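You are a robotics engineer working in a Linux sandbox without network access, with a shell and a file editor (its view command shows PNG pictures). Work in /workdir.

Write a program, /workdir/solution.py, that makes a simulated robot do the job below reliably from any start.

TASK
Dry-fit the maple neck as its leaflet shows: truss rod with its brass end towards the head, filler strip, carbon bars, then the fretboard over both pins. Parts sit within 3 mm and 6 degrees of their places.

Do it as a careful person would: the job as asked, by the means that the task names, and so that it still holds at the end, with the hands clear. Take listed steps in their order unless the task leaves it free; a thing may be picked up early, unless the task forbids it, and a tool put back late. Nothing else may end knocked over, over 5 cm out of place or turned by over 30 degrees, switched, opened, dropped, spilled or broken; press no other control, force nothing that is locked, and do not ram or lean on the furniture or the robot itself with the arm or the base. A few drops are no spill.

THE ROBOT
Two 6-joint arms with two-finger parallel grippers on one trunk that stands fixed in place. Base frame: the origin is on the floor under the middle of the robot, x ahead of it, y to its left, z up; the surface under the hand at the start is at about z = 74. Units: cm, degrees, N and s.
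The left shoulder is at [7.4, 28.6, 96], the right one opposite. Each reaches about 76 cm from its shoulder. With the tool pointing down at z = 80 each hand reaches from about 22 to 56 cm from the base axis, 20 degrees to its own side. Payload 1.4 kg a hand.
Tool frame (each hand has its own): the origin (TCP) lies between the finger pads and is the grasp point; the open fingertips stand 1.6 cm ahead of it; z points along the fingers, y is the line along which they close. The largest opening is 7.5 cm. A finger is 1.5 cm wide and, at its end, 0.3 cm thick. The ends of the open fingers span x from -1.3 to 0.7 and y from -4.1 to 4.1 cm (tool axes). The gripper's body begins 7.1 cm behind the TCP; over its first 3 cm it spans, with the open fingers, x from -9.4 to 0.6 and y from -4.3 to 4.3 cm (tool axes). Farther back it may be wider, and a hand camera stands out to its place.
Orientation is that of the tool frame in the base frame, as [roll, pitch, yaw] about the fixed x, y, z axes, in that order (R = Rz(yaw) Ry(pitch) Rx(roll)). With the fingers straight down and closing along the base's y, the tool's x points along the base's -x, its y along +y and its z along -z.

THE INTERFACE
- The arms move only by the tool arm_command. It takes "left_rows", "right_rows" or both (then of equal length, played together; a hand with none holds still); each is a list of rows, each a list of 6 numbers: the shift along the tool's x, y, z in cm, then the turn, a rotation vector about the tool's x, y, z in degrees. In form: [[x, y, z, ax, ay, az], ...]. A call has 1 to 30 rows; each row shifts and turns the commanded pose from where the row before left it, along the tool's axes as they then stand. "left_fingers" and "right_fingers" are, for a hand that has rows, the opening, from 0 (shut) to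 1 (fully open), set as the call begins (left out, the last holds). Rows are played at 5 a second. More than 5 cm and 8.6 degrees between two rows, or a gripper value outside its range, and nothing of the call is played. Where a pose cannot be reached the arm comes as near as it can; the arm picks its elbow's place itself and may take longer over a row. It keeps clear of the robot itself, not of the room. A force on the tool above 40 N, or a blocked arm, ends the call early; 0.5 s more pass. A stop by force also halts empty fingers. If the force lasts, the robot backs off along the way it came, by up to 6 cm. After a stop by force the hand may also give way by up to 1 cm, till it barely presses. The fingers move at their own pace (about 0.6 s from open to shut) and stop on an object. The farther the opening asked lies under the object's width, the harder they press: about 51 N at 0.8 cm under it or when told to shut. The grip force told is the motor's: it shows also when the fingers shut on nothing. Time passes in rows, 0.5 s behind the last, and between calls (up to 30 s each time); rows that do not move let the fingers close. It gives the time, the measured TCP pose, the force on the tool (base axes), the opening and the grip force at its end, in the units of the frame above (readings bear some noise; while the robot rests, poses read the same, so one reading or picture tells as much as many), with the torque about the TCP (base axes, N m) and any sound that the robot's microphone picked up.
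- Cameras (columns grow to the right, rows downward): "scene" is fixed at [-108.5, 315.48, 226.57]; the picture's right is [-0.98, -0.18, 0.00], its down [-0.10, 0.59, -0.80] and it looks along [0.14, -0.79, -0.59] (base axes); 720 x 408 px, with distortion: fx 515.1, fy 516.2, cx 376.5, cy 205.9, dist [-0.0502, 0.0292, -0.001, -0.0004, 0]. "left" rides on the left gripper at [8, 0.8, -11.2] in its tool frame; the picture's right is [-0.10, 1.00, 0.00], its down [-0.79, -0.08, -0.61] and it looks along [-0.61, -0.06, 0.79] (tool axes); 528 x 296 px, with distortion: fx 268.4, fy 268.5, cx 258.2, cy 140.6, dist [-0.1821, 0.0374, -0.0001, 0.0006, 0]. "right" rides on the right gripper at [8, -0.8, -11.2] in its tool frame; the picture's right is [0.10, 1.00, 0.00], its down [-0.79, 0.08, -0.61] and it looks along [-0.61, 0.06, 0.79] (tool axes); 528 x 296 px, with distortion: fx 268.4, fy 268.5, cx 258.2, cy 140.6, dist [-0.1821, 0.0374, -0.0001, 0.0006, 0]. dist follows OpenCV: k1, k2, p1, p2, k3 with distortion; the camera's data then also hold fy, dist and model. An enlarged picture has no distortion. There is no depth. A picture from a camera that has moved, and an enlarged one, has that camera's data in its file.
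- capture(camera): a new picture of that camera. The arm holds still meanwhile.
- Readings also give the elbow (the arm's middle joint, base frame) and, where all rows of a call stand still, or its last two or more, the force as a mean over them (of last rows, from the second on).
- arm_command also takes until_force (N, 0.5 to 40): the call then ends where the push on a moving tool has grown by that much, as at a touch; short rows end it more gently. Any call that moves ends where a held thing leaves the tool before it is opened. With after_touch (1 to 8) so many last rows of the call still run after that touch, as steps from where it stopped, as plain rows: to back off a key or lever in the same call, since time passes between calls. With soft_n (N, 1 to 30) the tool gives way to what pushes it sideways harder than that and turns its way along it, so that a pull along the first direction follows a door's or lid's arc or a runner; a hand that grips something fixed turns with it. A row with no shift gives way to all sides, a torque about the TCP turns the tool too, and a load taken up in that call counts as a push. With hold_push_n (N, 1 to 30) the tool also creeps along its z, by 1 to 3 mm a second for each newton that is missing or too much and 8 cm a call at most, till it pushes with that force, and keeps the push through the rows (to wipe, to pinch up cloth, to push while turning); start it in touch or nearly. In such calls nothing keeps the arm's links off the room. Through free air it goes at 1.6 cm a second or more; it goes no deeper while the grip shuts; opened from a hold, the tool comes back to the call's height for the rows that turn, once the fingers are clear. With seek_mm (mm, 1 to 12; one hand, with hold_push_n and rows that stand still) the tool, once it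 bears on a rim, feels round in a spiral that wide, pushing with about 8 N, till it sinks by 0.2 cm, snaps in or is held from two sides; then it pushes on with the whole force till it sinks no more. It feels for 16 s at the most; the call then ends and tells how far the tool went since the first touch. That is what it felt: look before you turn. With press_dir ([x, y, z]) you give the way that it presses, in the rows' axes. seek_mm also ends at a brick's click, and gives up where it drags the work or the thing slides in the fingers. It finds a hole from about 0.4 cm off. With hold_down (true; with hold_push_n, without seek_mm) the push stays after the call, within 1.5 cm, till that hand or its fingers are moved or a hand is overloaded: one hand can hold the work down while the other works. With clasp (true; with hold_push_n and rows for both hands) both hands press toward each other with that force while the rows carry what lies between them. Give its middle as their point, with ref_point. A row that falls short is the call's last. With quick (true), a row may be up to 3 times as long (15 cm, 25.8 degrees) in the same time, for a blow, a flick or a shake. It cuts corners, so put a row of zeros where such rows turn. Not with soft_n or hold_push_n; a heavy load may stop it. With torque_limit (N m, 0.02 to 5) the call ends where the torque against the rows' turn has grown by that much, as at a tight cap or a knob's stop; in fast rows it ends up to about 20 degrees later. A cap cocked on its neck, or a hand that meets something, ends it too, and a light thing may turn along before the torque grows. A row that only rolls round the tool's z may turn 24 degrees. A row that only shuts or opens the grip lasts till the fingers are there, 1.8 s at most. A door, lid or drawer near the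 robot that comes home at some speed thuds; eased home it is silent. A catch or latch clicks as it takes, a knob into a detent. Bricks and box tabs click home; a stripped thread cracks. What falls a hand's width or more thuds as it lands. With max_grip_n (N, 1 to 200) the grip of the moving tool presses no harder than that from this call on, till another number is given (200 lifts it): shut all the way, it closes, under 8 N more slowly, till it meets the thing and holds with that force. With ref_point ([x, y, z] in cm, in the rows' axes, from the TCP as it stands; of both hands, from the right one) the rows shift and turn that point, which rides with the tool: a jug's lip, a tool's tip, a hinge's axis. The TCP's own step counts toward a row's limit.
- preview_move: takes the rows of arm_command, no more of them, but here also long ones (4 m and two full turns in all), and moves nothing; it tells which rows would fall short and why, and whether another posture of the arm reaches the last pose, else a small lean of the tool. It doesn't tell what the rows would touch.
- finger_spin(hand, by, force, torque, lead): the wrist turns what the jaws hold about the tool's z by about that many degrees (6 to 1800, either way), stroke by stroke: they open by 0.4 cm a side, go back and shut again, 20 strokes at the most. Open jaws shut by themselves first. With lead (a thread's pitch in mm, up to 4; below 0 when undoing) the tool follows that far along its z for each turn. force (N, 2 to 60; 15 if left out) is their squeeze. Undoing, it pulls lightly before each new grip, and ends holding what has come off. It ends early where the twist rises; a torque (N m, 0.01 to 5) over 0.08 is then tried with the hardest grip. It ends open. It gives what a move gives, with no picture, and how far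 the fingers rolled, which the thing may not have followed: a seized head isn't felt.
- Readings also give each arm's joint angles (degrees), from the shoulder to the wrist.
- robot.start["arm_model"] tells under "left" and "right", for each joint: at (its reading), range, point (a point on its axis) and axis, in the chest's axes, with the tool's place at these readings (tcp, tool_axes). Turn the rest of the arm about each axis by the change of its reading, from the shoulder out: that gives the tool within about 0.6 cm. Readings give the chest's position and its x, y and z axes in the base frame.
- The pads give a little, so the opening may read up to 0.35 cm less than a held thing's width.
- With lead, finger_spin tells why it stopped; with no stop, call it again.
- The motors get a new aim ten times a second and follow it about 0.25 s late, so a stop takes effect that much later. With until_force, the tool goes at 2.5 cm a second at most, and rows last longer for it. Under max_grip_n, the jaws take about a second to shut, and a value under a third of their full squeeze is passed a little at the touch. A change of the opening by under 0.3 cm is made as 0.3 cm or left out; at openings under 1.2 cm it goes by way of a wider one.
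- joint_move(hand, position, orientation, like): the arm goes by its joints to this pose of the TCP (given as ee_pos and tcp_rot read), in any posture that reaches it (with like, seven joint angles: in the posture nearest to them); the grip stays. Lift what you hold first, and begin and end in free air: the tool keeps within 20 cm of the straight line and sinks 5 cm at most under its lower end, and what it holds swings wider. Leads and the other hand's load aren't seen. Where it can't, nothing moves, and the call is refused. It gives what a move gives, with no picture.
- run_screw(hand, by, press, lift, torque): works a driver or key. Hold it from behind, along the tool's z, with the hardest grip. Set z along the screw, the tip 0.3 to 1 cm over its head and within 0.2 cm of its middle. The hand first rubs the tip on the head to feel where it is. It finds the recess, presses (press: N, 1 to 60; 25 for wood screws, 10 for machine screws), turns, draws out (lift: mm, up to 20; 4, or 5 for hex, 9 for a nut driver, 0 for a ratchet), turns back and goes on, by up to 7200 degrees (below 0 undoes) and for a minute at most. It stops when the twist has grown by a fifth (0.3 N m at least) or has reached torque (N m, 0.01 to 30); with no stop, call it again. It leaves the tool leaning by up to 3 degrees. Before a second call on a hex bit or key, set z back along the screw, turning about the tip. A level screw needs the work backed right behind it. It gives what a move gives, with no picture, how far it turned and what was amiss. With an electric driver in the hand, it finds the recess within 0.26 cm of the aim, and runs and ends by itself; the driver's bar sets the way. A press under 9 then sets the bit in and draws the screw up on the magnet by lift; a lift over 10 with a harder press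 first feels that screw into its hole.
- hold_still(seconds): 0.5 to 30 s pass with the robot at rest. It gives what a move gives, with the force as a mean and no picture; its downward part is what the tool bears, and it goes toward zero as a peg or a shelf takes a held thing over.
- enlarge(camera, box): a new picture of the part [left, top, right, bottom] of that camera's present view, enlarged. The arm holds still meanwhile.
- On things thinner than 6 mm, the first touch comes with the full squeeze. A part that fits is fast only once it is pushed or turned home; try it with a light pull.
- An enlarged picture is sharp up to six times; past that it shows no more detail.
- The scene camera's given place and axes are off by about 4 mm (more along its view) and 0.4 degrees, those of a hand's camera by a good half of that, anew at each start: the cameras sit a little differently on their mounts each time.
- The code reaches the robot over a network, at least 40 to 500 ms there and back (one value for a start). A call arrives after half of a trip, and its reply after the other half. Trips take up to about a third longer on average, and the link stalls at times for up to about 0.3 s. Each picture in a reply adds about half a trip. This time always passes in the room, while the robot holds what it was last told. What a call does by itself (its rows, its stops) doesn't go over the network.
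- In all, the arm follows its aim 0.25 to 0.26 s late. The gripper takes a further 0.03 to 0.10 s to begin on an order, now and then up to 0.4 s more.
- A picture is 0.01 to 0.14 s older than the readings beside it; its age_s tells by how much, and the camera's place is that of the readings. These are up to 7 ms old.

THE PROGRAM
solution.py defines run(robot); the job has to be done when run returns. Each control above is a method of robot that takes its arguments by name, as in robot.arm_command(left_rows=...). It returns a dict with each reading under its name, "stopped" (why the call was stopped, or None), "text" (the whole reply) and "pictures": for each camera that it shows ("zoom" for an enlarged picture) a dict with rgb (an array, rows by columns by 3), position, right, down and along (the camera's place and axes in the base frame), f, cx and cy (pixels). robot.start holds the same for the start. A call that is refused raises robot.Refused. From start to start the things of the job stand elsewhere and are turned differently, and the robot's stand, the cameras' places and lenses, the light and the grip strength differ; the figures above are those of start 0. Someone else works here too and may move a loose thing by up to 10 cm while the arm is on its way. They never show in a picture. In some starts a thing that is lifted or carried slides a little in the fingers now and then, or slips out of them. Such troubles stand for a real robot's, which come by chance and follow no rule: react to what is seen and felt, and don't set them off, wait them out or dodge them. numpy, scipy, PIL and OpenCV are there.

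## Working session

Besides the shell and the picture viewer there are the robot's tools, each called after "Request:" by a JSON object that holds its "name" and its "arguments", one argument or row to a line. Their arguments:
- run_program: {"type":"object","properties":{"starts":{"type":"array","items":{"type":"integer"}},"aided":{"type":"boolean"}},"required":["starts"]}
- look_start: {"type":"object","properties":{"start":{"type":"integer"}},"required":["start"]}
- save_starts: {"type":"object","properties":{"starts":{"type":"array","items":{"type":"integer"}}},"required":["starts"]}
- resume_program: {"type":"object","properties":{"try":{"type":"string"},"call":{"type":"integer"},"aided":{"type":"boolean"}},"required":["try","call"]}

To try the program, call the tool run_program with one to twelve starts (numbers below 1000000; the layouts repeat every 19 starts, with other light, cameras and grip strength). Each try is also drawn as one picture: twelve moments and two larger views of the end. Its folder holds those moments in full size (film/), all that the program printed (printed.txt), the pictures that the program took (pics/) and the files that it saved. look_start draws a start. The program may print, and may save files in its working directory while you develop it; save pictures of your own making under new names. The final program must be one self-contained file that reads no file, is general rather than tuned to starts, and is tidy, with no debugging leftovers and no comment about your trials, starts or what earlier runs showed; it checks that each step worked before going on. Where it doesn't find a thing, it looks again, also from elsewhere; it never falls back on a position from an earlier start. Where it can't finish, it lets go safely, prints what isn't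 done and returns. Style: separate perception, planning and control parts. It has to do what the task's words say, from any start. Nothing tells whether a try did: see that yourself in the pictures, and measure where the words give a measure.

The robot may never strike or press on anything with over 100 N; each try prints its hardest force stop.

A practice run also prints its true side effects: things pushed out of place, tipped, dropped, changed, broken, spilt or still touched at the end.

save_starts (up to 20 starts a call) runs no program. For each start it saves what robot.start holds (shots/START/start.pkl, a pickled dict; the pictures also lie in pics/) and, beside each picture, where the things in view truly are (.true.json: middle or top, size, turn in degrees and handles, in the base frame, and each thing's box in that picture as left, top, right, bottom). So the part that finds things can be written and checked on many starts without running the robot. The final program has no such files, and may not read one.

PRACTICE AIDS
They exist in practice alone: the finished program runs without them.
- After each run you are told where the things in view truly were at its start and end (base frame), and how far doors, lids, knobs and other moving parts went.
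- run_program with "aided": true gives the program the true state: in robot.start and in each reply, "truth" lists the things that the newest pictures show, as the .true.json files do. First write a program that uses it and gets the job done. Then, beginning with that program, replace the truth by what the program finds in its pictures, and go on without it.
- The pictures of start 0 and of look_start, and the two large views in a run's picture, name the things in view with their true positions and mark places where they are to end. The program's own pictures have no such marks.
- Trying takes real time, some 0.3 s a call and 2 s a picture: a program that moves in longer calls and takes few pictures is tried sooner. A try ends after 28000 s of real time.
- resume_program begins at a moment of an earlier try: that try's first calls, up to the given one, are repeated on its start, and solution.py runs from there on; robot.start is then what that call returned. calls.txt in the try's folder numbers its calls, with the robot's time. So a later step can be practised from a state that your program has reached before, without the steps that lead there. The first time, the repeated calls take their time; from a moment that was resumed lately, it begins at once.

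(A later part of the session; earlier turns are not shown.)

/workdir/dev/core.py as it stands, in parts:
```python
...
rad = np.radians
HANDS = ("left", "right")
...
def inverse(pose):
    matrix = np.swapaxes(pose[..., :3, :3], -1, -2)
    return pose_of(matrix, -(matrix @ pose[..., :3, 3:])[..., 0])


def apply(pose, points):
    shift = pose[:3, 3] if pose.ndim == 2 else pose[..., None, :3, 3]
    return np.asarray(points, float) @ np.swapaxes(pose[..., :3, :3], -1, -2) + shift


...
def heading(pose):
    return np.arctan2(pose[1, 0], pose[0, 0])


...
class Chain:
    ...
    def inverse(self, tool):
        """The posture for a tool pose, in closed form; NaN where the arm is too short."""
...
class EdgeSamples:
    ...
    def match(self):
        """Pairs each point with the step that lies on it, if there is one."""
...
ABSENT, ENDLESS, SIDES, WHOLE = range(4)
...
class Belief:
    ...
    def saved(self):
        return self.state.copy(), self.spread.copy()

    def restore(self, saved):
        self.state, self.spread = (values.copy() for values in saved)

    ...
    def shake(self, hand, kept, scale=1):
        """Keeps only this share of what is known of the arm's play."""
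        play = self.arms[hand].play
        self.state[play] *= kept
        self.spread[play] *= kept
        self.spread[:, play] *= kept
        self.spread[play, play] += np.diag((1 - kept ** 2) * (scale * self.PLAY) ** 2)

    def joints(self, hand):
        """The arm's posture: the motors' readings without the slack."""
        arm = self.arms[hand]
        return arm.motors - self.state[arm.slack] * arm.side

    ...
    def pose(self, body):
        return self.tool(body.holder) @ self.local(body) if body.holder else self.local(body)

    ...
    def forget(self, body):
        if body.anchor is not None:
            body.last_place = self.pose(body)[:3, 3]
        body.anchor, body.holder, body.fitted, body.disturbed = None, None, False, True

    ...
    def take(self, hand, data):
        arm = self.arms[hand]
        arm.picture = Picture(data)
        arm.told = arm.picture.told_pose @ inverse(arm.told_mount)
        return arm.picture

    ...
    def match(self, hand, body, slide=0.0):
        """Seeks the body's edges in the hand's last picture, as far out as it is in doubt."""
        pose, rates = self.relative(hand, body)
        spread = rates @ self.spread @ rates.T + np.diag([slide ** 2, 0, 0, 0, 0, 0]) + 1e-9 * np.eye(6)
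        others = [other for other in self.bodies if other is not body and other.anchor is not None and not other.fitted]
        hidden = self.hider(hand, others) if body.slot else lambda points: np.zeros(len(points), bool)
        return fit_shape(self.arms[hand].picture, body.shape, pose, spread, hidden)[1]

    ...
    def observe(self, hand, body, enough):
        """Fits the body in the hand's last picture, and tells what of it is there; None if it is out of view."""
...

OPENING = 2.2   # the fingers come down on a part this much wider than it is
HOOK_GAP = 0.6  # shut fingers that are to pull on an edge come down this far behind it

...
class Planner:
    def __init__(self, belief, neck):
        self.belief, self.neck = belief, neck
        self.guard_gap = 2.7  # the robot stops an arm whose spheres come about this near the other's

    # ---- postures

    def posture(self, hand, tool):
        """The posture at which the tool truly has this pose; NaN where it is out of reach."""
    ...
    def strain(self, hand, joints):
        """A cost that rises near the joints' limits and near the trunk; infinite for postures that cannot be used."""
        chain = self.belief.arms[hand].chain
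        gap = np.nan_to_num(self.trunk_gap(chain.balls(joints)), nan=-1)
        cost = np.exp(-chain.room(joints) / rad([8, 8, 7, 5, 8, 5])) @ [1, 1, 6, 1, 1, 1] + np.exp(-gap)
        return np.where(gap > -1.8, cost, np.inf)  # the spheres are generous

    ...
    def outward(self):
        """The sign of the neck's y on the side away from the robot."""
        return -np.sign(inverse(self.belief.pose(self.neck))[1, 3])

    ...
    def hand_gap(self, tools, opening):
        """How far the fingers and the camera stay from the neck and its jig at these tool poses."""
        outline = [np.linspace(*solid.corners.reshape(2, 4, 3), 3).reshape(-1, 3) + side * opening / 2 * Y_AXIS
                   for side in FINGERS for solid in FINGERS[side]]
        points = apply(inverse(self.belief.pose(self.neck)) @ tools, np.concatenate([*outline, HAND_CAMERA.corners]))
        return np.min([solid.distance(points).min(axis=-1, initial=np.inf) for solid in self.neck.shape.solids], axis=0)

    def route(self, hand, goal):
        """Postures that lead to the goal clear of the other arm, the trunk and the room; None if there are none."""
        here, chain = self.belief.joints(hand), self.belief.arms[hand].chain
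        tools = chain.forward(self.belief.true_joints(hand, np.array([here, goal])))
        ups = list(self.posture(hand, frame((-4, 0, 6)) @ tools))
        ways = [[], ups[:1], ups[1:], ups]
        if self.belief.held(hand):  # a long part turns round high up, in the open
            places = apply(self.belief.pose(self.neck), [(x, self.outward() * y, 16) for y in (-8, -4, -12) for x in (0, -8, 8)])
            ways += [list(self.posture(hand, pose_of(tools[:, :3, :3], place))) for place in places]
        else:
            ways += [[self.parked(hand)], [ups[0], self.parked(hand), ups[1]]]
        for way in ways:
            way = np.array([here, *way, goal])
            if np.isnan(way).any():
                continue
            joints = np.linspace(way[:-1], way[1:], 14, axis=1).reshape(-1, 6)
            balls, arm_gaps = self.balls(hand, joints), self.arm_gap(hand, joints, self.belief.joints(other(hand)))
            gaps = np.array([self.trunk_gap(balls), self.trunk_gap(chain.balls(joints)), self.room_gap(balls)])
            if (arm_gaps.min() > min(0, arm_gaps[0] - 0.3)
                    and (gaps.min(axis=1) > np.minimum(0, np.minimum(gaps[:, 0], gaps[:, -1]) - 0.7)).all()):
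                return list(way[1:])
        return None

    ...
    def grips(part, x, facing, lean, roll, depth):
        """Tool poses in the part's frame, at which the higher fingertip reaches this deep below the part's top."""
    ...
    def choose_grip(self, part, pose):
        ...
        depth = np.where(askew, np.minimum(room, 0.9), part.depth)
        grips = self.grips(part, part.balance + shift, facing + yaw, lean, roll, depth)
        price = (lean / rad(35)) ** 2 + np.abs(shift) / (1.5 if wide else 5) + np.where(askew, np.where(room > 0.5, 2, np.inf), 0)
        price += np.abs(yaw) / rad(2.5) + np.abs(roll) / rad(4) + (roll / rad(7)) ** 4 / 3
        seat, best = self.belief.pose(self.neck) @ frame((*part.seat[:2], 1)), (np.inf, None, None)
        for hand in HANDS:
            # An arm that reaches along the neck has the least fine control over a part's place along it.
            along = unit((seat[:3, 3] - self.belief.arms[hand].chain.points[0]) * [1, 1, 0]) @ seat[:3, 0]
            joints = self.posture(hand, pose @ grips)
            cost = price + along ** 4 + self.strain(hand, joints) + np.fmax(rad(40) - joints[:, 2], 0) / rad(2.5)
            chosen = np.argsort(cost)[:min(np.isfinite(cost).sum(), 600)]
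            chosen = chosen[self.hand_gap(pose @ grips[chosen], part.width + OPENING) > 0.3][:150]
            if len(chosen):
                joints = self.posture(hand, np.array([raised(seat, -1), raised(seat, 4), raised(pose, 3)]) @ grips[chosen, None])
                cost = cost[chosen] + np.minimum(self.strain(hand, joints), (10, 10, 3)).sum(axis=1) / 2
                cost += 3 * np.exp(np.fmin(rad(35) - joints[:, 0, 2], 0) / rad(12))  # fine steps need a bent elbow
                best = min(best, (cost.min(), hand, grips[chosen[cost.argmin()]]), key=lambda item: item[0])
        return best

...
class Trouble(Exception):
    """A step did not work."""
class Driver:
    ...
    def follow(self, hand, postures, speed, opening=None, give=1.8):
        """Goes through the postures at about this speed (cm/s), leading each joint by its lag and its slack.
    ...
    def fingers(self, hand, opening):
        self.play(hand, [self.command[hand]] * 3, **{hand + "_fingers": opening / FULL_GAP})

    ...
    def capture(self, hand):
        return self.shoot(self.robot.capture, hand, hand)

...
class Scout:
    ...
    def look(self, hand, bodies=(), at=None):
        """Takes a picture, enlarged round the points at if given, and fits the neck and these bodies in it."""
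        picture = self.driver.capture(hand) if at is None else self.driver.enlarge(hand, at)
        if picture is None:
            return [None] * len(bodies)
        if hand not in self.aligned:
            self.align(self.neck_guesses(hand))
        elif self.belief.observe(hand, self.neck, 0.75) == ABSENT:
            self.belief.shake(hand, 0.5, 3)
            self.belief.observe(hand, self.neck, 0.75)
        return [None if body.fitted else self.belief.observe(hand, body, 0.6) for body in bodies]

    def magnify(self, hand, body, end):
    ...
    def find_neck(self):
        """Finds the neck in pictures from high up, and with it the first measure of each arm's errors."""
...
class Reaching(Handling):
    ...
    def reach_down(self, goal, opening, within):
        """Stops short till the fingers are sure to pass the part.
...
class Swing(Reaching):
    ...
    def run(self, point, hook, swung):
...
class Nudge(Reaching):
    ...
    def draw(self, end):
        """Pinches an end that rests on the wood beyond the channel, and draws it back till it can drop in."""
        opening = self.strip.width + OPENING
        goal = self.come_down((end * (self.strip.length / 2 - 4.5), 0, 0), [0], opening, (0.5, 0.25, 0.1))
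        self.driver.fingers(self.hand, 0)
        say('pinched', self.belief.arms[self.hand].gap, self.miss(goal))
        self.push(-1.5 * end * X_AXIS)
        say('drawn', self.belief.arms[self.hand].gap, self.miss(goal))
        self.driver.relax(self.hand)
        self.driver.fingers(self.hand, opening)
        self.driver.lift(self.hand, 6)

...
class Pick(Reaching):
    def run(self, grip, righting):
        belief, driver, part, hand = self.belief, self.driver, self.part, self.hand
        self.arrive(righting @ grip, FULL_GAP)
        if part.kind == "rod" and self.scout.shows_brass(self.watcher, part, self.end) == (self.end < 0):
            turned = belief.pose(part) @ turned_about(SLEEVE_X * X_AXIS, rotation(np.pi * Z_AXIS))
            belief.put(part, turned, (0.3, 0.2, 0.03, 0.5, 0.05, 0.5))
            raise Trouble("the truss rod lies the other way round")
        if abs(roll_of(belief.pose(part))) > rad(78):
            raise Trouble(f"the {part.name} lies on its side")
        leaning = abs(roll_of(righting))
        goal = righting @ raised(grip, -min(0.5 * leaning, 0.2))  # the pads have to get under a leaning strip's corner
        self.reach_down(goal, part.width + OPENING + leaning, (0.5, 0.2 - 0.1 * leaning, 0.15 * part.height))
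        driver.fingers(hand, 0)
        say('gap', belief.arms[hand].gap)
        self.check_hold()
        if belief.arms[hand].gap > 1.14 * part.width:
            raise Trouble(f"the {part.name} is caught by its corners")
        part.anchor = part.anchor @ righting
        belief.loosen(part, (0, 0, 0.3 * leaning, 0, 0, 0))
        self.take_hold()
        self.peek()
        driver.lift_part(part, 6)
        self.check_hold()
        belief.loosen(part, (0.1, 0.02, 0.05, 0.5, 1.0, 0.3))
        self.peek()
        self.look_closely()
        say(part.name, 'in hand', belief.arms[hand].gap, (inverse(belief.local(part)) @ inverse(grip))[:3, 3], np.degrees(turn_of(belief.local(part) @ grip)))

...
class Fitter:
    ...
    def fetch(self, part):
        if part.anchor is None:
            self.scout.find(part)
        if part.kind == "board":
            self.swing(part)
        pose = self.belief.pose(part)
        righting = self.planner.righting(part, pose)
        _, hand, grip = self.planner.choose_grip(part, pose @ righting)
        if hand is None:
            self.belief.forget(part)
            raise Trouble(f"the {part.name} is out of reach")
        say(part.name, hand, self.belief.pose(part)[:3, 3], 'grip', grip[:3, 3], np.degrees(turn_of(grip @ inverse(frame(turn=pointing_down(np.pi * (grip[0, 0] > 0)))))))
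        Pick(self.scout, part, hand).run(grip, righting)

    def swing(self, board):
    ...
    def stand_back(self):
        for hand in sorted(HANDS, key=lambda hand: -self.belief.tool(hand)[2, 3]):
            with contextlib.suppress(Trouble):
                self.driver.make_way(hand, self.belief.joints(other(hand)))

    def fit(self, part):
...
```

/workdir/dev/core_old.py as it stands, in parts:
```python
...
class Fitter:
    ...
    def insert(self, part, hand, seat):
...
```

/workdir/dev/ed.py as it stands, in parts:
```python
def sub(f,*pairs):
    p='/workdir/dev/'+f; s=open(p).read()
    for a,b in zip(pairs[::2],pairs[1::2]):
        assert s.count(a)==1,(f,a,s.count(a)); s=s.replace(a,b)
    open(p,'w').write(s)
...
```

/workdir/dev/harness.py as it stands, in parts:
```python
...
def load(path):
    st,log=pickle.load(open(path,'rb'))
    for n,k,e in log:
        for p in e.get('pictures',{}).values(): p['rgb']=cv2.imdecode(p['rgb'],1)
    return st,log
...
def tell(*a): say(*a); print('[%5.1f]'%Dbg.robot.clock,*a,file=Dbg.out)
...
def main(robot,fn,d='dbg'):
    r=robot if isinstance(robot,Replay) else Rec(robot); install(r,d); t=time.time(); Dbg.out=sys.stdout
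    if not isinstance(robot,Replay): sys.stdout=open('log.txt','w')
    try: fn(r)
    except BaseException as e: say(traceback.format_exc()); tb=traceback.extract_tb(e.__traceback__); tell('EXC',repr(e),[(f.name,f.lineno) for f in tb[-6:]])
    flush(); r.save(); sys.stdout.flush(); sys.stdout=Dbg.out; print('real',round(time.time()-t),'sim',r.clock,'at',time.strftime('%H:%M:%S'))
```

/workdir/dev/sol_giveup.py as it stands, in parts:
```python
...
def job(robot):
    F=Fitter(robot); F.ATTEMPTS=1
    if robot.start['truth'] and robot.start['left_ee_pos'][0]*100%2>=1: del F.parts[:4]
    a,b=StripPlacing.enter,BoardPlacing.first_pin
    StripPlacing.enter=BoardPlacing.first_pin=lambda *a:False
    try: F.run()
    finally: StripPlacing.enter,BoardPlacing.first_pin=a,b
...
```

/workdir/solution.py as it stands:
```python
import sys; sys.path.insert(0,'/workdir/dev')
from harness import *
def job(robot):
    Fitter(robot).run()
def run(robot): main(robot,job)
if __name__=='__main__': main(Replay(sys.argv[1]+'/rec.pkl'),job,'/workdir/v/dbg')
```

```bash
cd /workdir/dev; cp -r /workdir/dev /tmp/dev_backup_v1; PYTHONPATH=.:$PYTHONPATH python3 - <<'E'
from ed import *
sub('c6_plan.py','nan=-1)\n        cost = np.exp(-chain.room','nan=-2)\n        cost = np.exp(-chain.room',
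'OPENING = 2.2   # the fingers come down on a part this much wider than it is\n',
'SPARES = (2.2, 1.4, 0.8)  # the fingers come down on a part so much wider than it is; less where room is short\n',
'HOOK_GAP = 0.6  #','HOOK_GAP = 0.6            #',
'''            chosen = chosen[self.hand_gap(pose @ grips[chosen], part.width + OPENING) > 0.3][:150]
            if len(chosen):
''','''            cost[chosen] += self.tightness(part, pose @ grips[chosen])[0]
            chosen = chosen[np.argsort(cost[chosen])[:min(np.isfinite(cost[chosen]).sum(), 150)]]
            if len(chosen):
''',
'''    def route(self, hand, goal):''','''    def tightness(self, part, tools):
        """A cost for the lack of room round the part at these tool poses, and how much wider than it to open there."""
        gaps = np.array([self.hand_gap(tools, part.width + spare) for spare in SPARES])
        costs = np.where(gaps > 0.02, 4 * np.exp(-np.abs(gaps) / 0.12), np.inf) + np.array([[0], [1], [2.5]])
        return costs.min(axis=0), np.take(SPARES, costs.argmin(axis=0))

    def route(self, hand, goal):''',
'''            joints = self.posture(hand, pose @ grips)
            cost = price + along ** 4 + self.strain(hand, joints) + np.fmax(rad(40) - joints[:, 2], 0) / rad(2.5)
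''','''            joints = self.posture(hand, pose @ grips)
            cost = price + along ** 4 + self.strain(hand, joints) + np.fmax(rad(40) - joints[:, 2], 0) / rad(2.5)
            for tried in self.failed[hand]:
                cost += 1.5 * np.exp(-np.linalg.norm(joints - tried, axis=1) / rad(20))
''',
'''        self.guard_gap = 2.7  # the robot stops an arm whose spheres come about this near the other's
''','''        self.guard_gap = 2.7  # the robot stops an arm whose spheres come about this near the other's
        self.failed = {hand: [] for hand in HANDS}  # the postures of grips that did not work
''')
sub('c9_job.py','opening = self.strip.width + OPENING','opening = self.strip.width + SPARES[0]',
'''        self.reach_down(goal, part.width + OPENING + leaning, (0.5, 0.2 - 0.1 * leaning, 0.15 * part.height))
''','''        spare = self.planner.tightness(part, belief.pose(part) @ goal[None])[1][0]
        self.reach_down(goal, part.width + spare + leaning, (0.5, min(0.2 - 0.1 * leaning, spare / 7), 0.15 * part.height))
''',
'''        Pick(self.scout, part, hand).run(grip, righting)
''','''        self.planner.failed[hand].append(self.planner.posture(hand, pose @ righting @ grip))
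        Pick(self.scout, part, hand).run(grip, righting)
        self.planner.failed = {hand: [] for hand in HANDS}
''')
sub('c8_survey.py','''        elif self.belief.observe(hand, self.neck, 0.75) == ABSENT:
            self.belief.shake(hand, 0.5, 3)
            self.belief.observe(hand, self.neck, 0.75)
        return [None if body.fitted else self.belief.observe(hand, body, 0.6) for body in bodies]
''','''        else:
            self.sight(hand, self.neck, 0.75)
        return [None if body.fitted else self.sight(hand, body, 0.6) for body in bodies]

    def sight(self, hand, body, enough):
        """What the last picture shows of the body. If it seems to be absent, the arm's play may have jumped."""
        verdict, before = self.belief.observe(hand, body, enough), self.belief.saved()
        if verdict == ABSENT and body.holder is None and self.belief.match(hand, body).count >= 30:
            self.belief.shake(hand, 0.5, 3)
            verdict = self.belief.observe(hand, body, max(enough, 0.75))
            if verdict == ABSENT and body is not self.neck:
                self.belief.restore(before)
        return verdict
''')
E
cd /workdir; python3 dev/build.py; grep -n "OPENING" dev/core.py; cat dev/build.py
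python3 - <<'E'
import pickle,sys
st,log=pickle.load(open('/workdir/runs/047_start214/rec.pkl','rb'))
import json
for t in st['truth']: print(t)
E
```

```text
import glob,sys
src=''.join(open(f).read() for f in sorted(glob.glob('/workdir/dev/c[0-9]*_*.py')))
open('/workdir/dev/core.py','w').write(src)
{'name': 'truss rod', 'centre': [40.7, -17.2, 75.7], 'size': [43.3, 0.9, 1.0], 'yaw': -83.0, 'tilt': 0, 'foot_top_z': [75.2, 76.1]}
{'name': 'mahogany filler strip', 'centre': [34.7, -17.9, 75.5], 'size': [40.6, 0.6, 0.6], 'yaw': -83.0, 'tilt': 0, 'foot_top_z': [75.2, 75.8]}
{'name': 'carbon bar', 'centre': [37.7, -17.6, 75.7], 'size': [37.0, 0.5, 1.0], 'yaw': -83.0, 'tilt': 0, 'foot_top_z': [75.2, 76.1]}
{'name': 'carbon bar', 'centre': [43.8, -17.6, 75.7], 'size': [37.0, 0.5, 1.0], 'yaw': -83.0, 'tilt': 0, 'foot_top_z': [75.2, 76.1]}
{'name': 'slotted fretboard', 'centre': [65.0, -15.0, 75.5], 'size': [46.0, 5.9, 0.6], 'yaw': -91.0, 'tilt': 0, 'foot_top_z': [75.2, 75.8]}
{'name': 'strip rest', 'centre': [39.2, -17.0, 74.7], 'size': [25.4, 12.0, 1.5], 'yaw': -83.0, 'tilt': 0, 'foot_top_z': [74.0, 75.5]}
{'name': 'tuner bushing', 'centre': [36.5, 25.5, 75.6], 'size': [1.5, 1.5, 1.5], 'yaw': -5.0, 'tilt': 0, 'foot_top_z': [74.8, 76.3]}
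{'name': 'tuner bushing', 'centre': [36.5, 28.7, 75.6], 'size': [1.5, 1.5, 1.5], 'yaw': -22.0, 'tilt': 0, 'foot_top_z': [74.8, 76.3]}
{'name': 'tuner bushing', 'centre': [36.5, 31.9, 75.6], 'size': [1.5, 1.5, 1.5], 'yaw': -39.0, 'tilt': 0, 'foot_top_z': [74.8, 76.3]}
{'name': 'bushing block', 'centre': [36.5, 33.5, 74.8], 'size': [20.0, 3.2, 1.6], 'yaw': -90.0, 'tilt': 0, 'foot_top_z': [74.0, 75.6]}
{'name': 'tuner bushing', 'centre': [36.5, 35.1, 75.6], 'size': [1.5, 1.5, 1.5], 'yaw': -56.0, 'tilt': 0, 'foot_top_z': [74.8, 76.3]}
{'name': 'fretboard rest', 'centre': [65.0, -15.0, 74.6], 'size': [27.4, 6.6, 1.2], 'yaw': -91.0, 'tilt': 0, 'foot_top_z': [74.0, 75.2]}
{'name': 'slotted bone nut', 'centre': [41.8, 33.5, 74.5], 'size': [4.4, 0.5, 1.0], 'yaw': -86.0, 'tilt': 0, 'foot_top_z': [74.0, 74.9]}
{'name': 'tuner bushing', 'centre': [36.5, 38.3, 75.6], 'size': [1.5, 1.5, 1.5], 'yaw': -73.0, 'tilt': 0, 'foot_top_z': [74.8, 76.3]}
{'name': 'tuner bushing', 'centre': [36.5, 41.5, 75.6], 'size': [1.5, 1.5, 1.5], 'yaw': -90.0, 'tilt': 0, 'foot_top_z': [74.8, 76.3]}
```

```bash
cd /workdir; cat > dev/sol_drop2.py <<'E'
import sys; sys.path.insert(0,'/workdir/dev')
from harness import *
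import json,os
names={'rod':'truss rod','filler':'mahogany filler strip','bar':'carbon bar','board':'slotted fretboard'}
CFG=json.load(open('/workdir/dev/drop.json'))
def job(robot):
    F=Fitter(robot); B=F.belief; D=F.driver; rng=np.random.default_rng(int(abs(robot.start['left_ee_pos'][0])*1000)+CFG['seed'])
    def truth(part,p):
        T=[t for h in HANDS for t in robot.r.capture(camera=h).get('truth',[]) if t['name']==names[part.kind]] if hasattr(robot,'r') else []
        if not T: return None
        N=inverse(B.pose(F.neck))
        if part.kind=='bar': T=[t for t in T if not(abs(t['centre'][2]-76.9)<.06 and t['tilt']<3)] or T
        t=min(T,key=lambda t:np.hypot(*(np.array(t['centre'][:2])-p[:2]))); c=apply(N,np.array(t['centre'],float))
        return f"x {c[0]:.1f} out {c[1]*F.planner.outward():.1f} yaw {(t['yaw']-np.degrees(heading(B.pose(F.neck)))+90)%180-90:.0f} tilt {t['tilt']} z {np.subtract(t['foot_top_z'],74).round(1)}"
    plan={}
    def drop(part,how):
        h=part.holder; P=B.pose(part)
        D.fingers(h,min(part.width+.8,7.5)); D.fingers(h,0)
        tell('DROP',part.kind,how,'from z %.1f'%(P[2,3]-74),'->',truth(part,P[:3,3])); plan.pop(part.name); raise Trouble('dropped')
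    lift,travel=D.lift_part,D.travel
    def lift_part(part,height):
        lift(part,height)
        if plan.get(part.name)=='lift': drop(part,'lift')
    def trav(hand,joints,opening=None):
        held=B.held(hand)
        if held and plan.get(held[0].name)=='carry':
            f=rng.uniform(.1,1); D.follow(hand,[B.joints(hand)+f*(joints-B.joints(hand))],14); drop(held[0],'carry %.1f'%f)
        travel(hand,joints,opening)
    D.lift_part,D.travel=lift_part,trav
    F.scout.find_neck(); F.ATTEMPTS=CFG['attempts']
    for k in CFG['parts']:
        part=F.parts[k]; plan[part.name]='lift' if rng.random()<CFG['lift'] else 'carry'
        try: F.fit(part); tell('OK',part.name)
        except Trouble as e:
            tell('FAILED',part.name,e,truth(part,part.last_place if part.last_place is not None else np.zeros(3))); B.forget(part); F.stand_back()
            if CFG['stop']: break
def run(robot): main(robot,job)
E
echo '{"seed":0,"attempts":6,"parts":[0,2,3,4],"lift":0.45,"stop":0}' > dev/drop.json; cp dev/sol_drop2.py solution.py
```

```text
(no output)
```

Request:
{"name": "run_program", "arguments": {
  "starts": [0,1,2,3,4,5,8,10],
  "aided": true
}}

```text
start 0: the program ran to its end; ended at 486 s after 418 calls; force stops 0; side effects: none; picture: runs/048_start0/film.png
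truly, at the start (base frame, cm): truss rod middle [30.7, -10.5, 75.7], turned -96.0 degrees; mahogany filler strip middle [24.7, -9.8, 75.5], turned -96.0 degrees; carbon bar middle [27.7, -10.3, 75.7], turned -96.0 degrees; carbon bar middle [33.6, -11.7, 75.7], turned -96.0 degrees; slotted fretboard middle [56.1, 0.8, 75.5], turned -87.0 degrees; strip rest middle [29.2, -10.0, 74.7], turned -96.0 degrees; tuner bushing middle [26.5, 35.5, 75.6], turned -5.0 degrees; fretboard rest middle [56.1, 0.8, 74.6], turned -87.0 degrees; tuner bushing middle [26.5, 38.7, 75.6], turned -22.0 degrees; tuner bushing middle [26.5, 41.9, 75.6], turned -39.0 degrees; bushing block middle [26.5, 43.5, 74.8], turned -90.0 degrees; slotted bone nut middle [31.8, 43.5, 74.5], turned -86.0 degrees
truly, at the end (base frame, cm): slotted fretboard middle [44.0, 0.0, 77.7], turned -90.0 degrees; strip rest middle [29.1, -10.0, 74.7], turned -96.0 degrees; fretboard rest middle [56.0, 0.7, 74.6], turned -87.0 degrees; bushing block middle [26.5, 43.5, 74.8], turned -90.0 degrees; neck leaflet middle [72.6, -6.2, 87.3], turned -90.0 degrees; neck rest middle [54.0, 62.6, 75.0], turned -90.0 degrees
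[ 37.7] DROP rod lift from z 7.9 -> x 11.6 out -14.7 yaw -10 tilt 1 z [1.1 2.6]
[ 37.7] TROUBLE dropped
[125.7] rod l there True proud [] []
[125.7] OK truss rod
[158.0] DROP bar lift from z 7.8 -> x 11.3 out -17.7 yaw -8 tilt 0 z [1.2 2.1]
[158.0] TROUBLE dropped
[237.5] bar r there True proud [] []
[237.5] OK first carbon bar
[268.9] DROP bar lift from z 7.8 -> x 13.0 out -11.1 yaw -3 tilt 1 z [1.1 2.5]
[268.9] TROUBLE dropped
[349.1] bar r there True proud [] []
[349.1] OK second carbon bar
[388.9] DROP board lift from z 6.2 -> x 0.4 out 10.6 yaw 1 tilt 0 z [1.2 1.9]
[388.9] TROUBLE dropped
[485.9] left True [ 0.01 -0.02  0.07  0.02  0.01  0.05  0.02  0.05  0.04]
[485.9] OK fretboard
real 706 sim 485.9 at 09:25:34

start 1: the program ran to its end; ended at 1028 s after 745 calls; force stops 0; side effects: none; picture: runs/048_start1/film.png
truly, at the start (base frame, cm): truss rod middle [31.2, -19.8, 75.7], turned -137.0 degrees; mahogany filler strip middle [27.1, -15.4, 75.5], turned -137.0 degrees; carbon bar middle [29.1, -17.7, 75.7], turned -137.0 degrees; carbon bar middle [32.6, -22.6, 75.7], turned -137.0 degrees; slotted fretboard middle [44.4, -41.7, 75.5], turned -135.0 degrees; fretboard rest middle [44.4, -41.7, 74.6], turned -135.0 degrees; strip rest middle [30.4, -18.5, 74.7], turned -137.0 degrees; neck leaflet middle [57.5, -50.6, 87.3], turned -134.0 degrees; tuner bushing middle [50.9, 6.4, 75.6], turned -50.0 degrees; tuner bushing middle [53.2, 8.6, 75.6], turned -67.0 degrees; tuner bushing middle [55.4, 10.9, 75.6], turned -84.0 degrees; bushing block middle [56.6, 12.0, 74.8], turned -135.0 degrees; tuner bushing middle [57.7, 13.2, 75.6], turned -101.0 degrees; slotted bone nut middle [60.3, 8.3, 74.5], turned -131.0 degrees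; tuner bushing middle [60.0, 15.4, 75.6], turned -118.0 degrees
truly, at the end (base frame, cm): truss rod middle [36.4, -26.7, 76.6], turned -135.0 degrees; mahogany filler strip middle [26.6, -14.9, 75.5], turned -137.0 degrees; carbon bar middle [36.0, -28.7, 76.8], turned -134.0 degrees; slotted fretboard middle [39.8, -31.1, 78.0], turned -135.0 degrees; strip rest middle [29.9, -18.0, 74.7], turned -137.0 degrees; fretboard rest middle [46.1, -43.4, 74.6], turned -135.0 degrees; tuner bushing middle [50.9, 6.4, 75.6], turned -50.0 degrees; neck leaflet middle [57.5, -50.6, 87.3], turned -134.0 degrees; tuner bushing middle [53.2, 8.6, 75.6], turned -67.0 degrees; tuner bushing middle [55.4, 10.9, 75.6], turned -84.0 degrees; tuner bushing middle [57.7, 13.2, 75.6], turned -101.0 degrees; bushing block middle [56.6, 12.0, 74.8], turned -135.0 degrees; tuner bushing middle [60.0, 15.4, 75.6], turned -118.0 degrees; tuner bushing middle [62.2, 17.7, 75.6], turned -135.0 degrees
[ 64.4] TROUBLE the right arm did not finish a move: stopped in row 6 (right hand): the held thing left the tool; the commanded pose is now the measured one
[136.2] DROP rod carry 0.6 from z 8.1 -> x -2.5 out -3.7 yaw -0 tilt 0 z [2.1 3. ]
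[136.2] TROUBLE dropped
[155.9] rod r there False proud [] []
[198.7] TROUBLE the truss rod lies otherwise than it seemed
[198.7] TROUBLE the truss rod is out of reach
[269.6] TROUBLE the fingers did not get to the truss rod
[275.2] FAILED truss rod the fingers did not get to the truss rod x -2.5 out -3.5 yaw -0 tilt 0 z [2.1 3. ]
[334.4] DROP bar lift from z 8.0 -> x -2.9 out -9.8 yaw -1 tilt 64 z [1.2 2.1]
[334.4] TROUBLE dropped
[431.0] bar r there True proud [] []
[431.0] OK first carbon bar
[497.5] DROP bar carry 0.9 from z 8.5 -> x -0.9 out -2.9 yaw 2 tilt 70 z [2.1 3.4]
[497.5] TROUBLE dropped
[516.6] bar r there False proud [] []
[573.6] TROUBLE the second carbon bar is no longer where it was
[654.7] TROUBLE the right arm did not finish a move: out of reach
[670.5] TROUBLE the second carbon bar is out of reach
[723.9] TROUBLE the second carbon bar lies otherwise than it seemed
[723.9] FAILED second carbon bar the second carbon bar lies otherwise than it seemed x -1.0 out -2.9 yaw 2 tilt 70 z [2.1 3.4]
[779.7] DROP board lift from z 7.0 -> x 2.0 out 11.9 yaw 1 tilt 0 z [1.2 1.8]
[779.7] TROUBLE dropped
[842.2] TROUBLE the right arm did not finish a move: stopped in row 6 (right hand): the held thing left the tool; the commanded pose is now the measured one
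[939.3] TROUBLE the right arm did not finish a move: stopped in row 7 (right hand): the held thing left the tool; the commanded pose is now the measured one
[1000.1] TROUBLE the fretboard was not found
[1023.2] FAILED fretboard the fretboard was not found x -2.0 out 1.5 yaw 1 tilt 179 z [3.4 4.7]
real 1313 sim 1028.3 at 09:35:40

start 2: the program ran to its end; ended at 740 s after 607 calls; force stops 0; side effects: none; picture: runs/048_start2/film.png
truly, at the start (base frame, cm): truss rod middle [35.5, -12.4, 75.7], turned -91.0 degrees; mahogany filler strip middle [29.5, -12.2, 75.5], turned -91.0 degrees; carbon bar middle [32.5, -12.4, 75.7], turned -91.0 degrees; carbon bar middle [38.5, -13.2, 75.7], turned -91.0 degrees; slotted fretboard middle [59.7, -13.9, 75.5], turned -92.0 degrees; strip rest middle [34.0, -12.0, 74.7], turned -91.0 degrees; tuner bushing middle [31.5, 25.5, 75.6], turned -5.0 degrees; tuner bushing middle [31.5, 28.7, 75.6], turned -22.0 degrees; tuner bushing middle [31.5, 31.9, 75.6], turned -39.0 degrees; bushing block middle [31.5, 33.5, 74.8], turned -90.0 degrees; fretboard rest middle [59.7, -13.9, 74.6], turned -92.0 degrees; tuner bushing middle [31.5, 35.1, 75.6], turned -56.0 degrees; slotted bone nut middle [36.8, 33.5, 74.5], turned -86.0 degrees; tuner bushing middle [31.5, 38.3, 75.6], turned -73.0 degrees
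truly, at the end (base frame, cm): truss rod middle [41.8, -11.7, 74.4], turned -91.0 degrees; slotted fretboard middle [49.0, -10.1, 77.7], turned -90.0 degrees; fretboard rest middle [59.7, -13.9, 74.6], turned -92.0 degrees; strip rest middle [34.0, -12.0, 74.7], turned -90.0 degrees; bushing block middle [31.5, 33.5, 74.8], turned -90.0 degrees; neck leaflet middle [76.4, -13.0, 87.3], turned -94.0 degrees; gold tuner middle [33.6, 48.5, 76.0], turned -90.0 degrees
[ 43.3] DROP rod carry 0.4 from z 8.3 -> x 1.4 out -8.7 yaw -0 tilt 0 z [0.  0.9]
[ 43.3] TROUBLE dropped
[ 59.3] rod r there False proud [] []
[113.7] TROUBLE the truss rod is not in the fingers
[129.0] TROUBLE the truss rod lies otherwise than it seemed
[144.2] TROUBLE the truss rod lies otherwise than it seemed
[164.6] TROUBLE the truss rod lies on its side
[175.4] FAILED truss rod the truss rod lies on its side x 1.0 out -7.6 yaw -0 tilt 90 z [-0.1  0.9]
[223.7] DROP bar carry 0.3 from z 9.0 -> x 2.6 out -11.0 yaw -0 tilt 0 z [1.2 2.1]
[223.7] TROUBLE dropped
[240.2] bar r there False proud [] []
[379.5] bar r there True proud [] []
[379.5] OK first carbon bar
[416.7] DROP bar lift from z 8.0 -> x 0.5 out -13.9 yaw -7 tilt 0 z [1.2 2.1]
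[416.7] TROUBLE dropped
[509.9] bar r there True proud [] []
[509.9] OK second carbon bar
[581.5] DROP board carry 0.4 from z 6.9 -> x 1.3 out 6.0 yaw -0 tilt 11 z [1.1 3. ]
[581.5] TROUBLE dropped
[679.0] left True [ 2.19 -0.56  0.08  2.19 -0.54  0.39  2.19 -0.52  0.7 ]
[739.5] left True [ 0.04 -0.01  0.08  0.04  0.01  0.06  0.05  0.03  0.04]
[739.5] OK fretboard
real 965 sim 739.5 at 09:30:18

start 3: the program ran to its end; ended at 611 s after 553 calls; force stops 0; side effects: none; picture: runs/048_start3/film.png
truly, at the start (base frame, cm): truss rod middle [34.9, -8.9, 75.7], turned -95.0 degrees; mahogany filler strip middle [29.0, -8.3, 75.5], turned -95.0 degrees; carbon bar middle [32.0, -8.7, 75.7], turned -95.0 degrees; carbon bar middle [37.8, -10.1, 75.7], turned -95.0 degrees; slotted fretboard middle [59.4, -8.1, 75.5], turned -90.0 degrees; strip rest middle [33.5, -8.4, 74.7], turned -95.0 degrees; tuner bushing middle [31.5, 30.5, 75.6], turned -5.0 degrees; tuner bushing middle [31.5, 33.7, 75.6], turned -22.0 degrees; tuner bushing middle [31.5, 36.9, 75.6], turned -39.0 degrees; fretboard rest middle [59.4, -8.1, 74.6], turned -90.0 degrees; bushing block middle [31.5, 38.5, 74.8], turned -90.0 degrees; tuner bushing middle [31.5, 40.1, 75.6], turned -56.0 degrees; slotted bone nut middle [36.8, 38.5, 74.5], turned -86.0 degrees; tuner bushing middle [31.5, 43.3, 75.6], turned -73.0 degrees
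truly, at the end (base frame, cm): truss rod middle [49.0, -6.2, 76.3], turned -90.0 degrees; mahogany filler strip middle [28.8, -8.3, 75.5], turned -96.0 degrees; carbon bar middle [47.6, -5.1, 76.9], turned -90.0 degrees; carbon bar middle [50.4, -4.9, 76.9], turned -90.0 degrees; slotted fretboard middle [52.9, -6.2, 76.9], turned -95.0 degrees; tuner bushing middle [31.5, 30.5, 75.6], turned -5.0 degrees; tuner bushing middle [31.5, 33.7, 75.6], turned -22.0 degrees; tuner bushing middle [31.5, 36.9, 75.6], turned -39.0 degrees; tuner bushing middle [31.5, 40.1, 75.6], turned -56.0 degrees; bushing block middle [31.5, 38.5, 74.8], turned -90.0 degrees; slotted bone nut middle [36.8, 38.5, 74.5], turned -86.0 degrees; tuner bushing middle [31.5, 43.3, 75.6], turned -73.0 degrees; tuner bushing middle [31.5, 46.5, 75.6], turned -90.0 degrees; strip rest middle [33.2, -8.4, 74.7], turned -96.0 degrees; gold tuner middle [33.6, 53.5, 76.0], turned -90.0 degrees; gold tuner middle [33.6, 59.4, 76.0], turned -95.0 degrees
[ 39.3] DROP rod carry 1.0 from z 8.5 -> x 2.9 out -1.5 yaw -1 tilt 0 z [3.4 4.3]
[ 39.3] TROUBLE dropped
[ 53.2] rod r there True proud [-1, 1] []
[ 74.9] TROUBLE the truss rod lies otherwise than it seemed
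[ 89.1] TROUBLE the truss rod lies otherwise than it seemed
[144.4] rod r there True proud [] []
[144.4] OK truss rod
[175.0] DROP bar lift from z 8.1 -> x 5.9 out -12.1 yaw -7 tilt 1 z [1.1 2.5]
[175.0] TROUBLE dropped
[236.8] retry bar
[268.5] bar r there True proud [] []
[268.5] OK first carbon bar
[300.3] DROP bar lift from z 8.0 -> x 4.4 out -18.2 yaw -7 tilt 0 z [1.2 2.1]
[300.3] TROUBLE dropped
[379.3] bar l there True proud [] []
[379.3] OK second carbon bar
[436.3] DROP board carry 0.7 from z 7.5 -> x 2.2 out 2.9 yaw -6 tilt 33 z [0.  5.9]
[436.3] TROUBLE dropped
[477.2] TROUBLE the fretboard was not found
[517.4] TROUBLE the fretboard was not found
[558.1] TROUBLE the fretboard was not found
[599.7] TROUBLE the fretboard was not found
[607.9] FAILED fretboard the fretboard was not found x 2.2 out 2.9 yaw -6 tilt 33 z [0.  5.9]
real 855 sim 610.5 at 09:28:29

start 4: the program ran to its end; ended at 589 s after 493 calls; force stops 0; side effects: none; picture: runs/048_start4/film.png
truly, at the start (base frame, cm): truss rod middle [39.5, -3.1, 75.7], turned -40.0 degrees; mahogany filler strip middle [35.6, -7.7, 75.5], turned -40.0 degrees; carbon bar middle [37.6, -5.5, 75.7], turned -40.0 degrees; carbon bar middle [42.0, -1.4, 75.7], turned -40.0 degrees; slotted fretboard middle [46.4, 25.9, 75.5], turned -48.0 degrees; strip rest middle [38.2, -4.1, 74.7], turned -40.0 degrees; fretboard rest middle [46.4, 25.9, 74.6], turned -48.0 degrees; neck leaflet middle [61.3, 33.3, 87.3], turned -44.0 degrees
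truly, at the end (base frame, cm): truss rod middle [40.0, 9.6, 76.3], turned -46.0 degrees; mahogany filler strip middle [35.5, -7.7, 75.5], turned -40.0 degrees; slotted fretboard middle [38.2, 17.0, 77.7], turned -45.0 degrees; strip rest middle [38.2, -4.1, 74.7], turned -40.0 degrees; fretboard rest middle [46.4, 25.9, 74.6], turned -48.0 degrees; bushing block middle [-5.0, 35.4, 74.8], turned -45.0 degrees; neck leaflet middle [61.3, 33.3, 87.3], turned -44.0 degrees; gold tuner middle [-14.1, 47.4, 76.0], turned -45.0 degrees; tuner leaflet middle [18.6, 77.3, 87.3], turned -45.0 degrees; neck rest middle [0.9, 68.3, 75.0], turned -45.0 degrees
[ 47.1] DROP rod carry 0.7 from z 8.3 -> x 7.1 out -3.1 yaw -1 tilt 2 z [1.2 3.4]
[ 47.1] TROUBLE dropped
[ 62.2] rod l there False proud [] []
[ 67.4] TROUBLE the truss rod is out of reach
[ 86.5] TROUBLE the truss rod is out of reach
[105.4] TROUBLE the truss rod is out of reach
[124.0] TROUBLE the truss rod is out of reach
[135.5] FAILED truss rod the truss rod is out of reach x 7.2 out -3.0 yaw -2 tilt 2 z [1.2 3.4]
[170.5] DROP bar lift from z 7.3 -> x 15.9 out -9.6 yaw 4 tilt 0 z [1.2 2.1]
[170.5] TROUBLE dropped
[253.4] bar l there True proud [] []
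[253.4] OK first carbon bar
[290.1] DROP bar carry 1.0 from z 8.7 -> x 1.1 out -1.1 yaw -2 tilt 0 z [3.4 4.3]
[290.1] TROUBLE dropped
[306.7] bar l there True proud [1, -1] []
[375.5] bar l there True proud [] []
[375.5] OK second carbon bar
[404.2] TROUBLE the left arm did not finish a move: stopped in row 7 (left hand): the held thing left the tool; the commanded pose is now the measured one
[450.2] DROP board lift from z 7.2 -> x -0.4 out 12.5 yaw -4 tilt 0 z [1.2 1.9]
[450.2] TROUBLE dropped
[498.3] TROUBLE the left arm did not finish a move: stopped in row 9 (left hand): the held thing left the tool; the commanded pose is now the measured one
[588.4] left True [0.08 0.05 0.05 0.08 0.03 0.06 0.08 0.02 0.07]
[588.4] OK fretboard
real 810 sim 588.4 at 09:27:17

start 5: the program ran to its end; ended at 563 s after 477 calls; force stops 0; side effects: none; picture: runs/048_start5/film.png
truly, at the start (base frame, cm): truss rod middle [40.7, -17.2, 75.7], turned -83.0 degrees; mahogany filler strip middle [34.7, -17.9, 75.5], turned -83.0 degrees; carbon bar middle [37.7, -17.6, 75.7], turned -83.0 degrees; carbon bar middle [43.8, -17.6, 75.7], turned -83.0 degrees; slotted fretboard middle [65.0, -15.0, 75.5], turned -91.0 degrees; strip rest middle [39.2, -17.0, 74.7], turned -83.0 degrees; tuner bushing middle [36.5, 25.5, 75.6], turned -5.0 degrees; tuner bushing middle [36.5, 28.7, 75.6], turned -22.0 degrees; tuner bushing middle [36.5, 31.9, 75.6], turned -39.0 degrees; fretboard rest middle [65.0, -15.0, 74.6], turned -91.0 degrees; bushing block middle [36.5, 33.5, 74.8], turned -90.0 degrees; tuner bushing middle [36.5, 35.1, 75.6], turned -56.0 degrees; slotted bone nut middle [41.8, 33.5, 74.5], turned -86.0 degrees
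truly, at the end (base frame, cm): slotted fretboard middle [54.0, -10.1, 77.7], turned -90.0 degrees; strip rest middle [39.0, -17.0, 74.7], turned -83.0 degrees; fretboard rest middle [65.2, -15.1, 74.6], turned -95.0 degrees; bushing block middle [36.5, 33.5, 74.8], turned -90.0 degrees; neck leaflet middle [80.8, -14.6, 87.3], turned -90.0 degrees
[ 39.7] DROP rod lift from z 7.7 -> x 6.9 out -14.4 yaw 7 tilt 0 z [1.2 2.1]
[ 39.7] TROUBLE dropped
[126.6] rod r there True proud [] []
[126.6] OK truss rod
[158.1] DROP bar lift from z 8.2 -> x 7.2 out -17.0 yaw 7 tilt 0 z [1.5 2.4]
[158.1] TROUBLE dropped
[240.0] bar r there True proud [] []
[240.0] OK first carbon bar
[272.2] DROP bar lift from z 7.9 -> x 7.3 out -12.5 yaw 9 tilt 1 z [1.1 2.6]
[272.2] TROUBLE dropped
[350.7] bar r there True proud [] []
[350.7] OK second carbon bar
[412.9] DROP board carry 0.1 from z 5.7 -> x 4.7 out 6.7 yaw -5 tilt 3 z [0.7 3.6]
[412.9] TROUBLE dropped
[496.4] left True [ 2.14 -0.73  0.1   2.14 -0.69  0.39  2.14 -0.66  0.67]
[562.8] left True [ 0.04 -0.04  0.12  0.05  0.    0.09  0.05  0.04  0.05]
[562.8] OK fretboard
real 765 sim 562.8 at 09:27:01

start 8: the program ran to its end; ended at 702 s after 556 calls; force stops 0; side effects: none; picture: runs/048_start8/film.png
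truly, at the start (base frame, cm): truss rod middle [41.7, -13.0, 75.7], turned -93.0 degrees; mahogany filler strip middle [35.7, -12.6, 75.5], turned -93.0 degrees; carbon bar middle [38.7, -12.9, 75.7], turned -93.0 degrees; carbon bar middle [44.7, -14.0, 75.7], turned -93.0 degrees; slotted fretboard middle [65.1, -10.8, 75.5], turned -88.0 degrees; strip rest middle [40.2, -12.5, 74.7], turned -93.0 degrees; tuner bushing middle [36.5, 35.5, 75.6], turned -5.0 degrees; fretboard rest middle [65.1, -10.8, 74.6], turned -88.0 degrees; tuner bushing middle [36.5, 38.7, 75.6], turned -22.0 degrees
truly, at the end (base frame, cm): truss rod middle [50.7, -6.4, 76.5], turned -89.0 degrees; mahogany filler strip middle [34.9, -12.6, 75.5], turned -92.0 degrees; carbon bar middle [55.4, -0.1, 76.9], turned -90.0 degrees; carbon bar middle [52.6, -0.1, 76.9], turned -90.0 degrees; slotted fretboard middle [61.7, -10.9, 75.5], turned -92.0 degrees; tuner bushing middle [36.5, 35.5, 75.6], turned -5.0 degrees; tuner bushing middle [36.5, 38.7, 75.6], turned -22.0 degrees; tuner bushing middle [36.5, 41.9, 75.6], turned -39.0 degrees; bushing block middle [36.5, 43.5, 74.8], turned -90.0 degrees; tuner bushing middle [36.5, 45.1, 75.6], turned -56.0 degrees; strip rest middle [39.3, -12.5, 74.7], turned -93.0 degrees; slotted bone nut middle [41.8, 43.5, 74.5], turned -86.0 degrees; tuner bushing middle [36.5, 48.3, 75.6], turned -73.0 degrees; tuner bushing middle [36.5, 51.5, 75.6], turned -90.0 degrees; gold tuner middle [38.6, 58.5, 76.0], turned -90.0 degrees; gold tuner middle [38.6, 64.4, 76.0], turned -95.0 degrees
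[ 43.0] DROP rod carry 0.9 from z 8.3 -> x 4.3 out -1.1 yaw -3 tilt 90 z [3.3 4.1]
[ 43.0] TROUBLE dropped
[ 58.6] rod r there True proud [-1] []
[ 90.3] rod r there True proud [-1] []
[120.8] rod r there True proud [] []
[120.8] OK truss rod
[151.1] DROP bar lift from z 8.0 -> x 13.3 out -15.5 yaw -3 tilt 0 z [1.2 2.1]
[151.1] TROUBLE dropped
[242.9] retry bar
[284.7] bar l there True proud [] []
[284.7] OK first carbon bar
[315.0] DROP bar lift from z 7.9 -> x 14.5 out -10.1 yaw -3 tilt 0 z [1.2 2.1]
[315.0] TROUBLE dropped
[384.9] retry bar
[403.5] retry bar
[416.7] retry bar
[419.5] TROUBLE the second carbon bar did not go into its channel
[434.4] retry bar
[473.6] bar l there True proud [] []
[473.6] OK second carbon bar
[537.2] DROP board lift from z 6.5 -> x 11.4 out 8.0 yaw -4 tilt 0 z [1.2 1.9]
[537.2] TROUBLE dropped
[600.3] TROUBLE the fingers did not get to the fretboard
[639.0] TROUBLE the fingers did not get to the fretboard
[644.4] TROUBLE the fretboard is out of reach
[664.8] TROUBLE the fretboard is out of reach
[685.3] TROUBLE the fretboard is out of reach
[698.6] FAILED fretboard the fretboard is out of reach x 11.2 out 7.9 yaw -2 tilt 0 z [1.2 1.9]
real 944 sim 701.7 at 09:29:32

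start 10: the program ran to its end; ended at 827 s after 517 calls; force stops 0; side effects: none; picture: runs/048_start10/film.png
truly, at the start (base frame, cm): truss rod middle [31.8, -23.0, 75.7], turned -95.0 degrees; mahogany filler strip middle [25.8, -22.5, 75.5], turned -95.0 degrees; carbon bar middle [28.8, -22.9, 75.7], turned -95.0 degrees; carbon bar middle [34.7, -24.1, 75.7], turned -95.0 degrees; slotted fretboard middle [56.1, -12.9, 75.5], turned -88.0 degrees; strip rest middle [30.3, -22.6, 74.7], turned -95.0 degrees; tuner bushing middle [26.5, 20.5, 75.6], turned -5.0 degrees; tuner bushing middle [26.5, 23.7, 75.6], turned -22.0 degrees; tuner bushing middle [26.5, 26.9, 75.6], turned -39.0 degrees; fretboard rest middle [56.1, -12.9, 74.6], turned -88.0 degrees; bushing block middle [26.5, 28.5, 74.8], turned -90.0 degrees; slotted bone nut middle [31.8, 28.5, 74.5], turned -86.0 degrees; tuner bushing middle [26.5, 30.1, 75.6], turned -56.0 degrees; tuner bushing middle [26.5, 33.3, 75.6], turned -73.0 degrees
truly, at the end (base frame, cm): truss rod middle [44.0, -16.1, 76.3], turned -90.0 degrees; mahogany filler strip middle [25.3, -22.5, 75.5], turned -94.0 degrees; carbon bar middle [40.3, -16.2, 76.6], turned -88.0 degrees; carbon bar middle [45.4, -14.9, 76.9], turned -90.0 degrees; slotted fretboard middle [50.4, -15.2, 75.5], turned -89.0 degrees; tuner bushing middle [26.5, 26.9, 75.6], turned -39.0 degrees; tuner bushing middle [26.5, 30.1, 75.6], turned -56.0 degrees; tuner bushing middle [26.5, 23.7, 75.6], turned -22.0 degrees; tuner bushing middle [26.5, 33.3, 75.6], turned -73.0 degrees; bushing block middle [26.5, 28.5, 74.8], turned -90.0 degrees; tuner bushing middle [26.5, 20.5, 75.6], turned -5.0 degrees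; slotted bone nut middle [31.8, 28.5, 74.5], turned -86.0 degrees; tuner bushing middle [26.5, 36.5, 75.6], turned -90.0 degrees; strip rest middle [29.8, -22.5, 74.7], turned -94.0 degrees; gold tuner middle [28.6, 43.5, 76.0], turned -90.0 degrees; gold tuner middle [28.6, 49.4, 76.0], turned -95.0 degrees
[ 50.6] DROP rod lift from z 8.0 -> x 8.5 out -12.1 yaw -6 tilt 0 z [1.2 2.1]
[ 50.6] TROUBLE dropped
[159.0] rod r there True proud [] []
[159.0] OK truss rod
[202.3] DROP bar lift from z 8.3 -> x 9.3 out -9.9 yaw -6 tilt 0 z [1.2 2.1]
[202.3] TROUBLE dropped
[310.7] bar r there True proud [] []
[310.7] OK first carbon bar
[364.7] DROP bar carry 0.9 from z 9.0 -> x 1.6 out -3.7 yaw 1 tilt 0 z [2.1 3. ]
[364.7] TROUBLE dropped
[385.7] bar r there False proud [] []
[476.4] TROUBLE the second carbon bar lies otherwise than it seemed
[488.2] TROUBLE the second carbon bar is no longer where it was
[534.9] TROUBLE the second carbon bar is no longer where it was
[581.5] TROUBLE the second carbon bar lies otherwise than it seemed
[581.5] FAILED second carbon bar the second carbon bar lies otherwise than it seemed x 1.6 out -3.7 yaw 1 tilt 0 z [2.1 3. ]
[647.1] DROP board carry 0.8 from z 8.7 -> x 0.8 out 6.4 yaw -0 tilt 29 z [-0.3  3.4]
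[647.1] TROUBLE dropped
[689.7] TROUBLE the fretboard was not found
[730.2] TROUBLE the fretboard was not found
[771.5] TROUBLE the fretboard was not found
[812.6] TROUBLE the fretboard was not found
[822.2] FAILED fretboard the fretboard was not found x 0.8 out 6.4 yaw -0 tilt 29 z [-0.3  3.4]
real 976 sim 826.6 at 09:30:33
```

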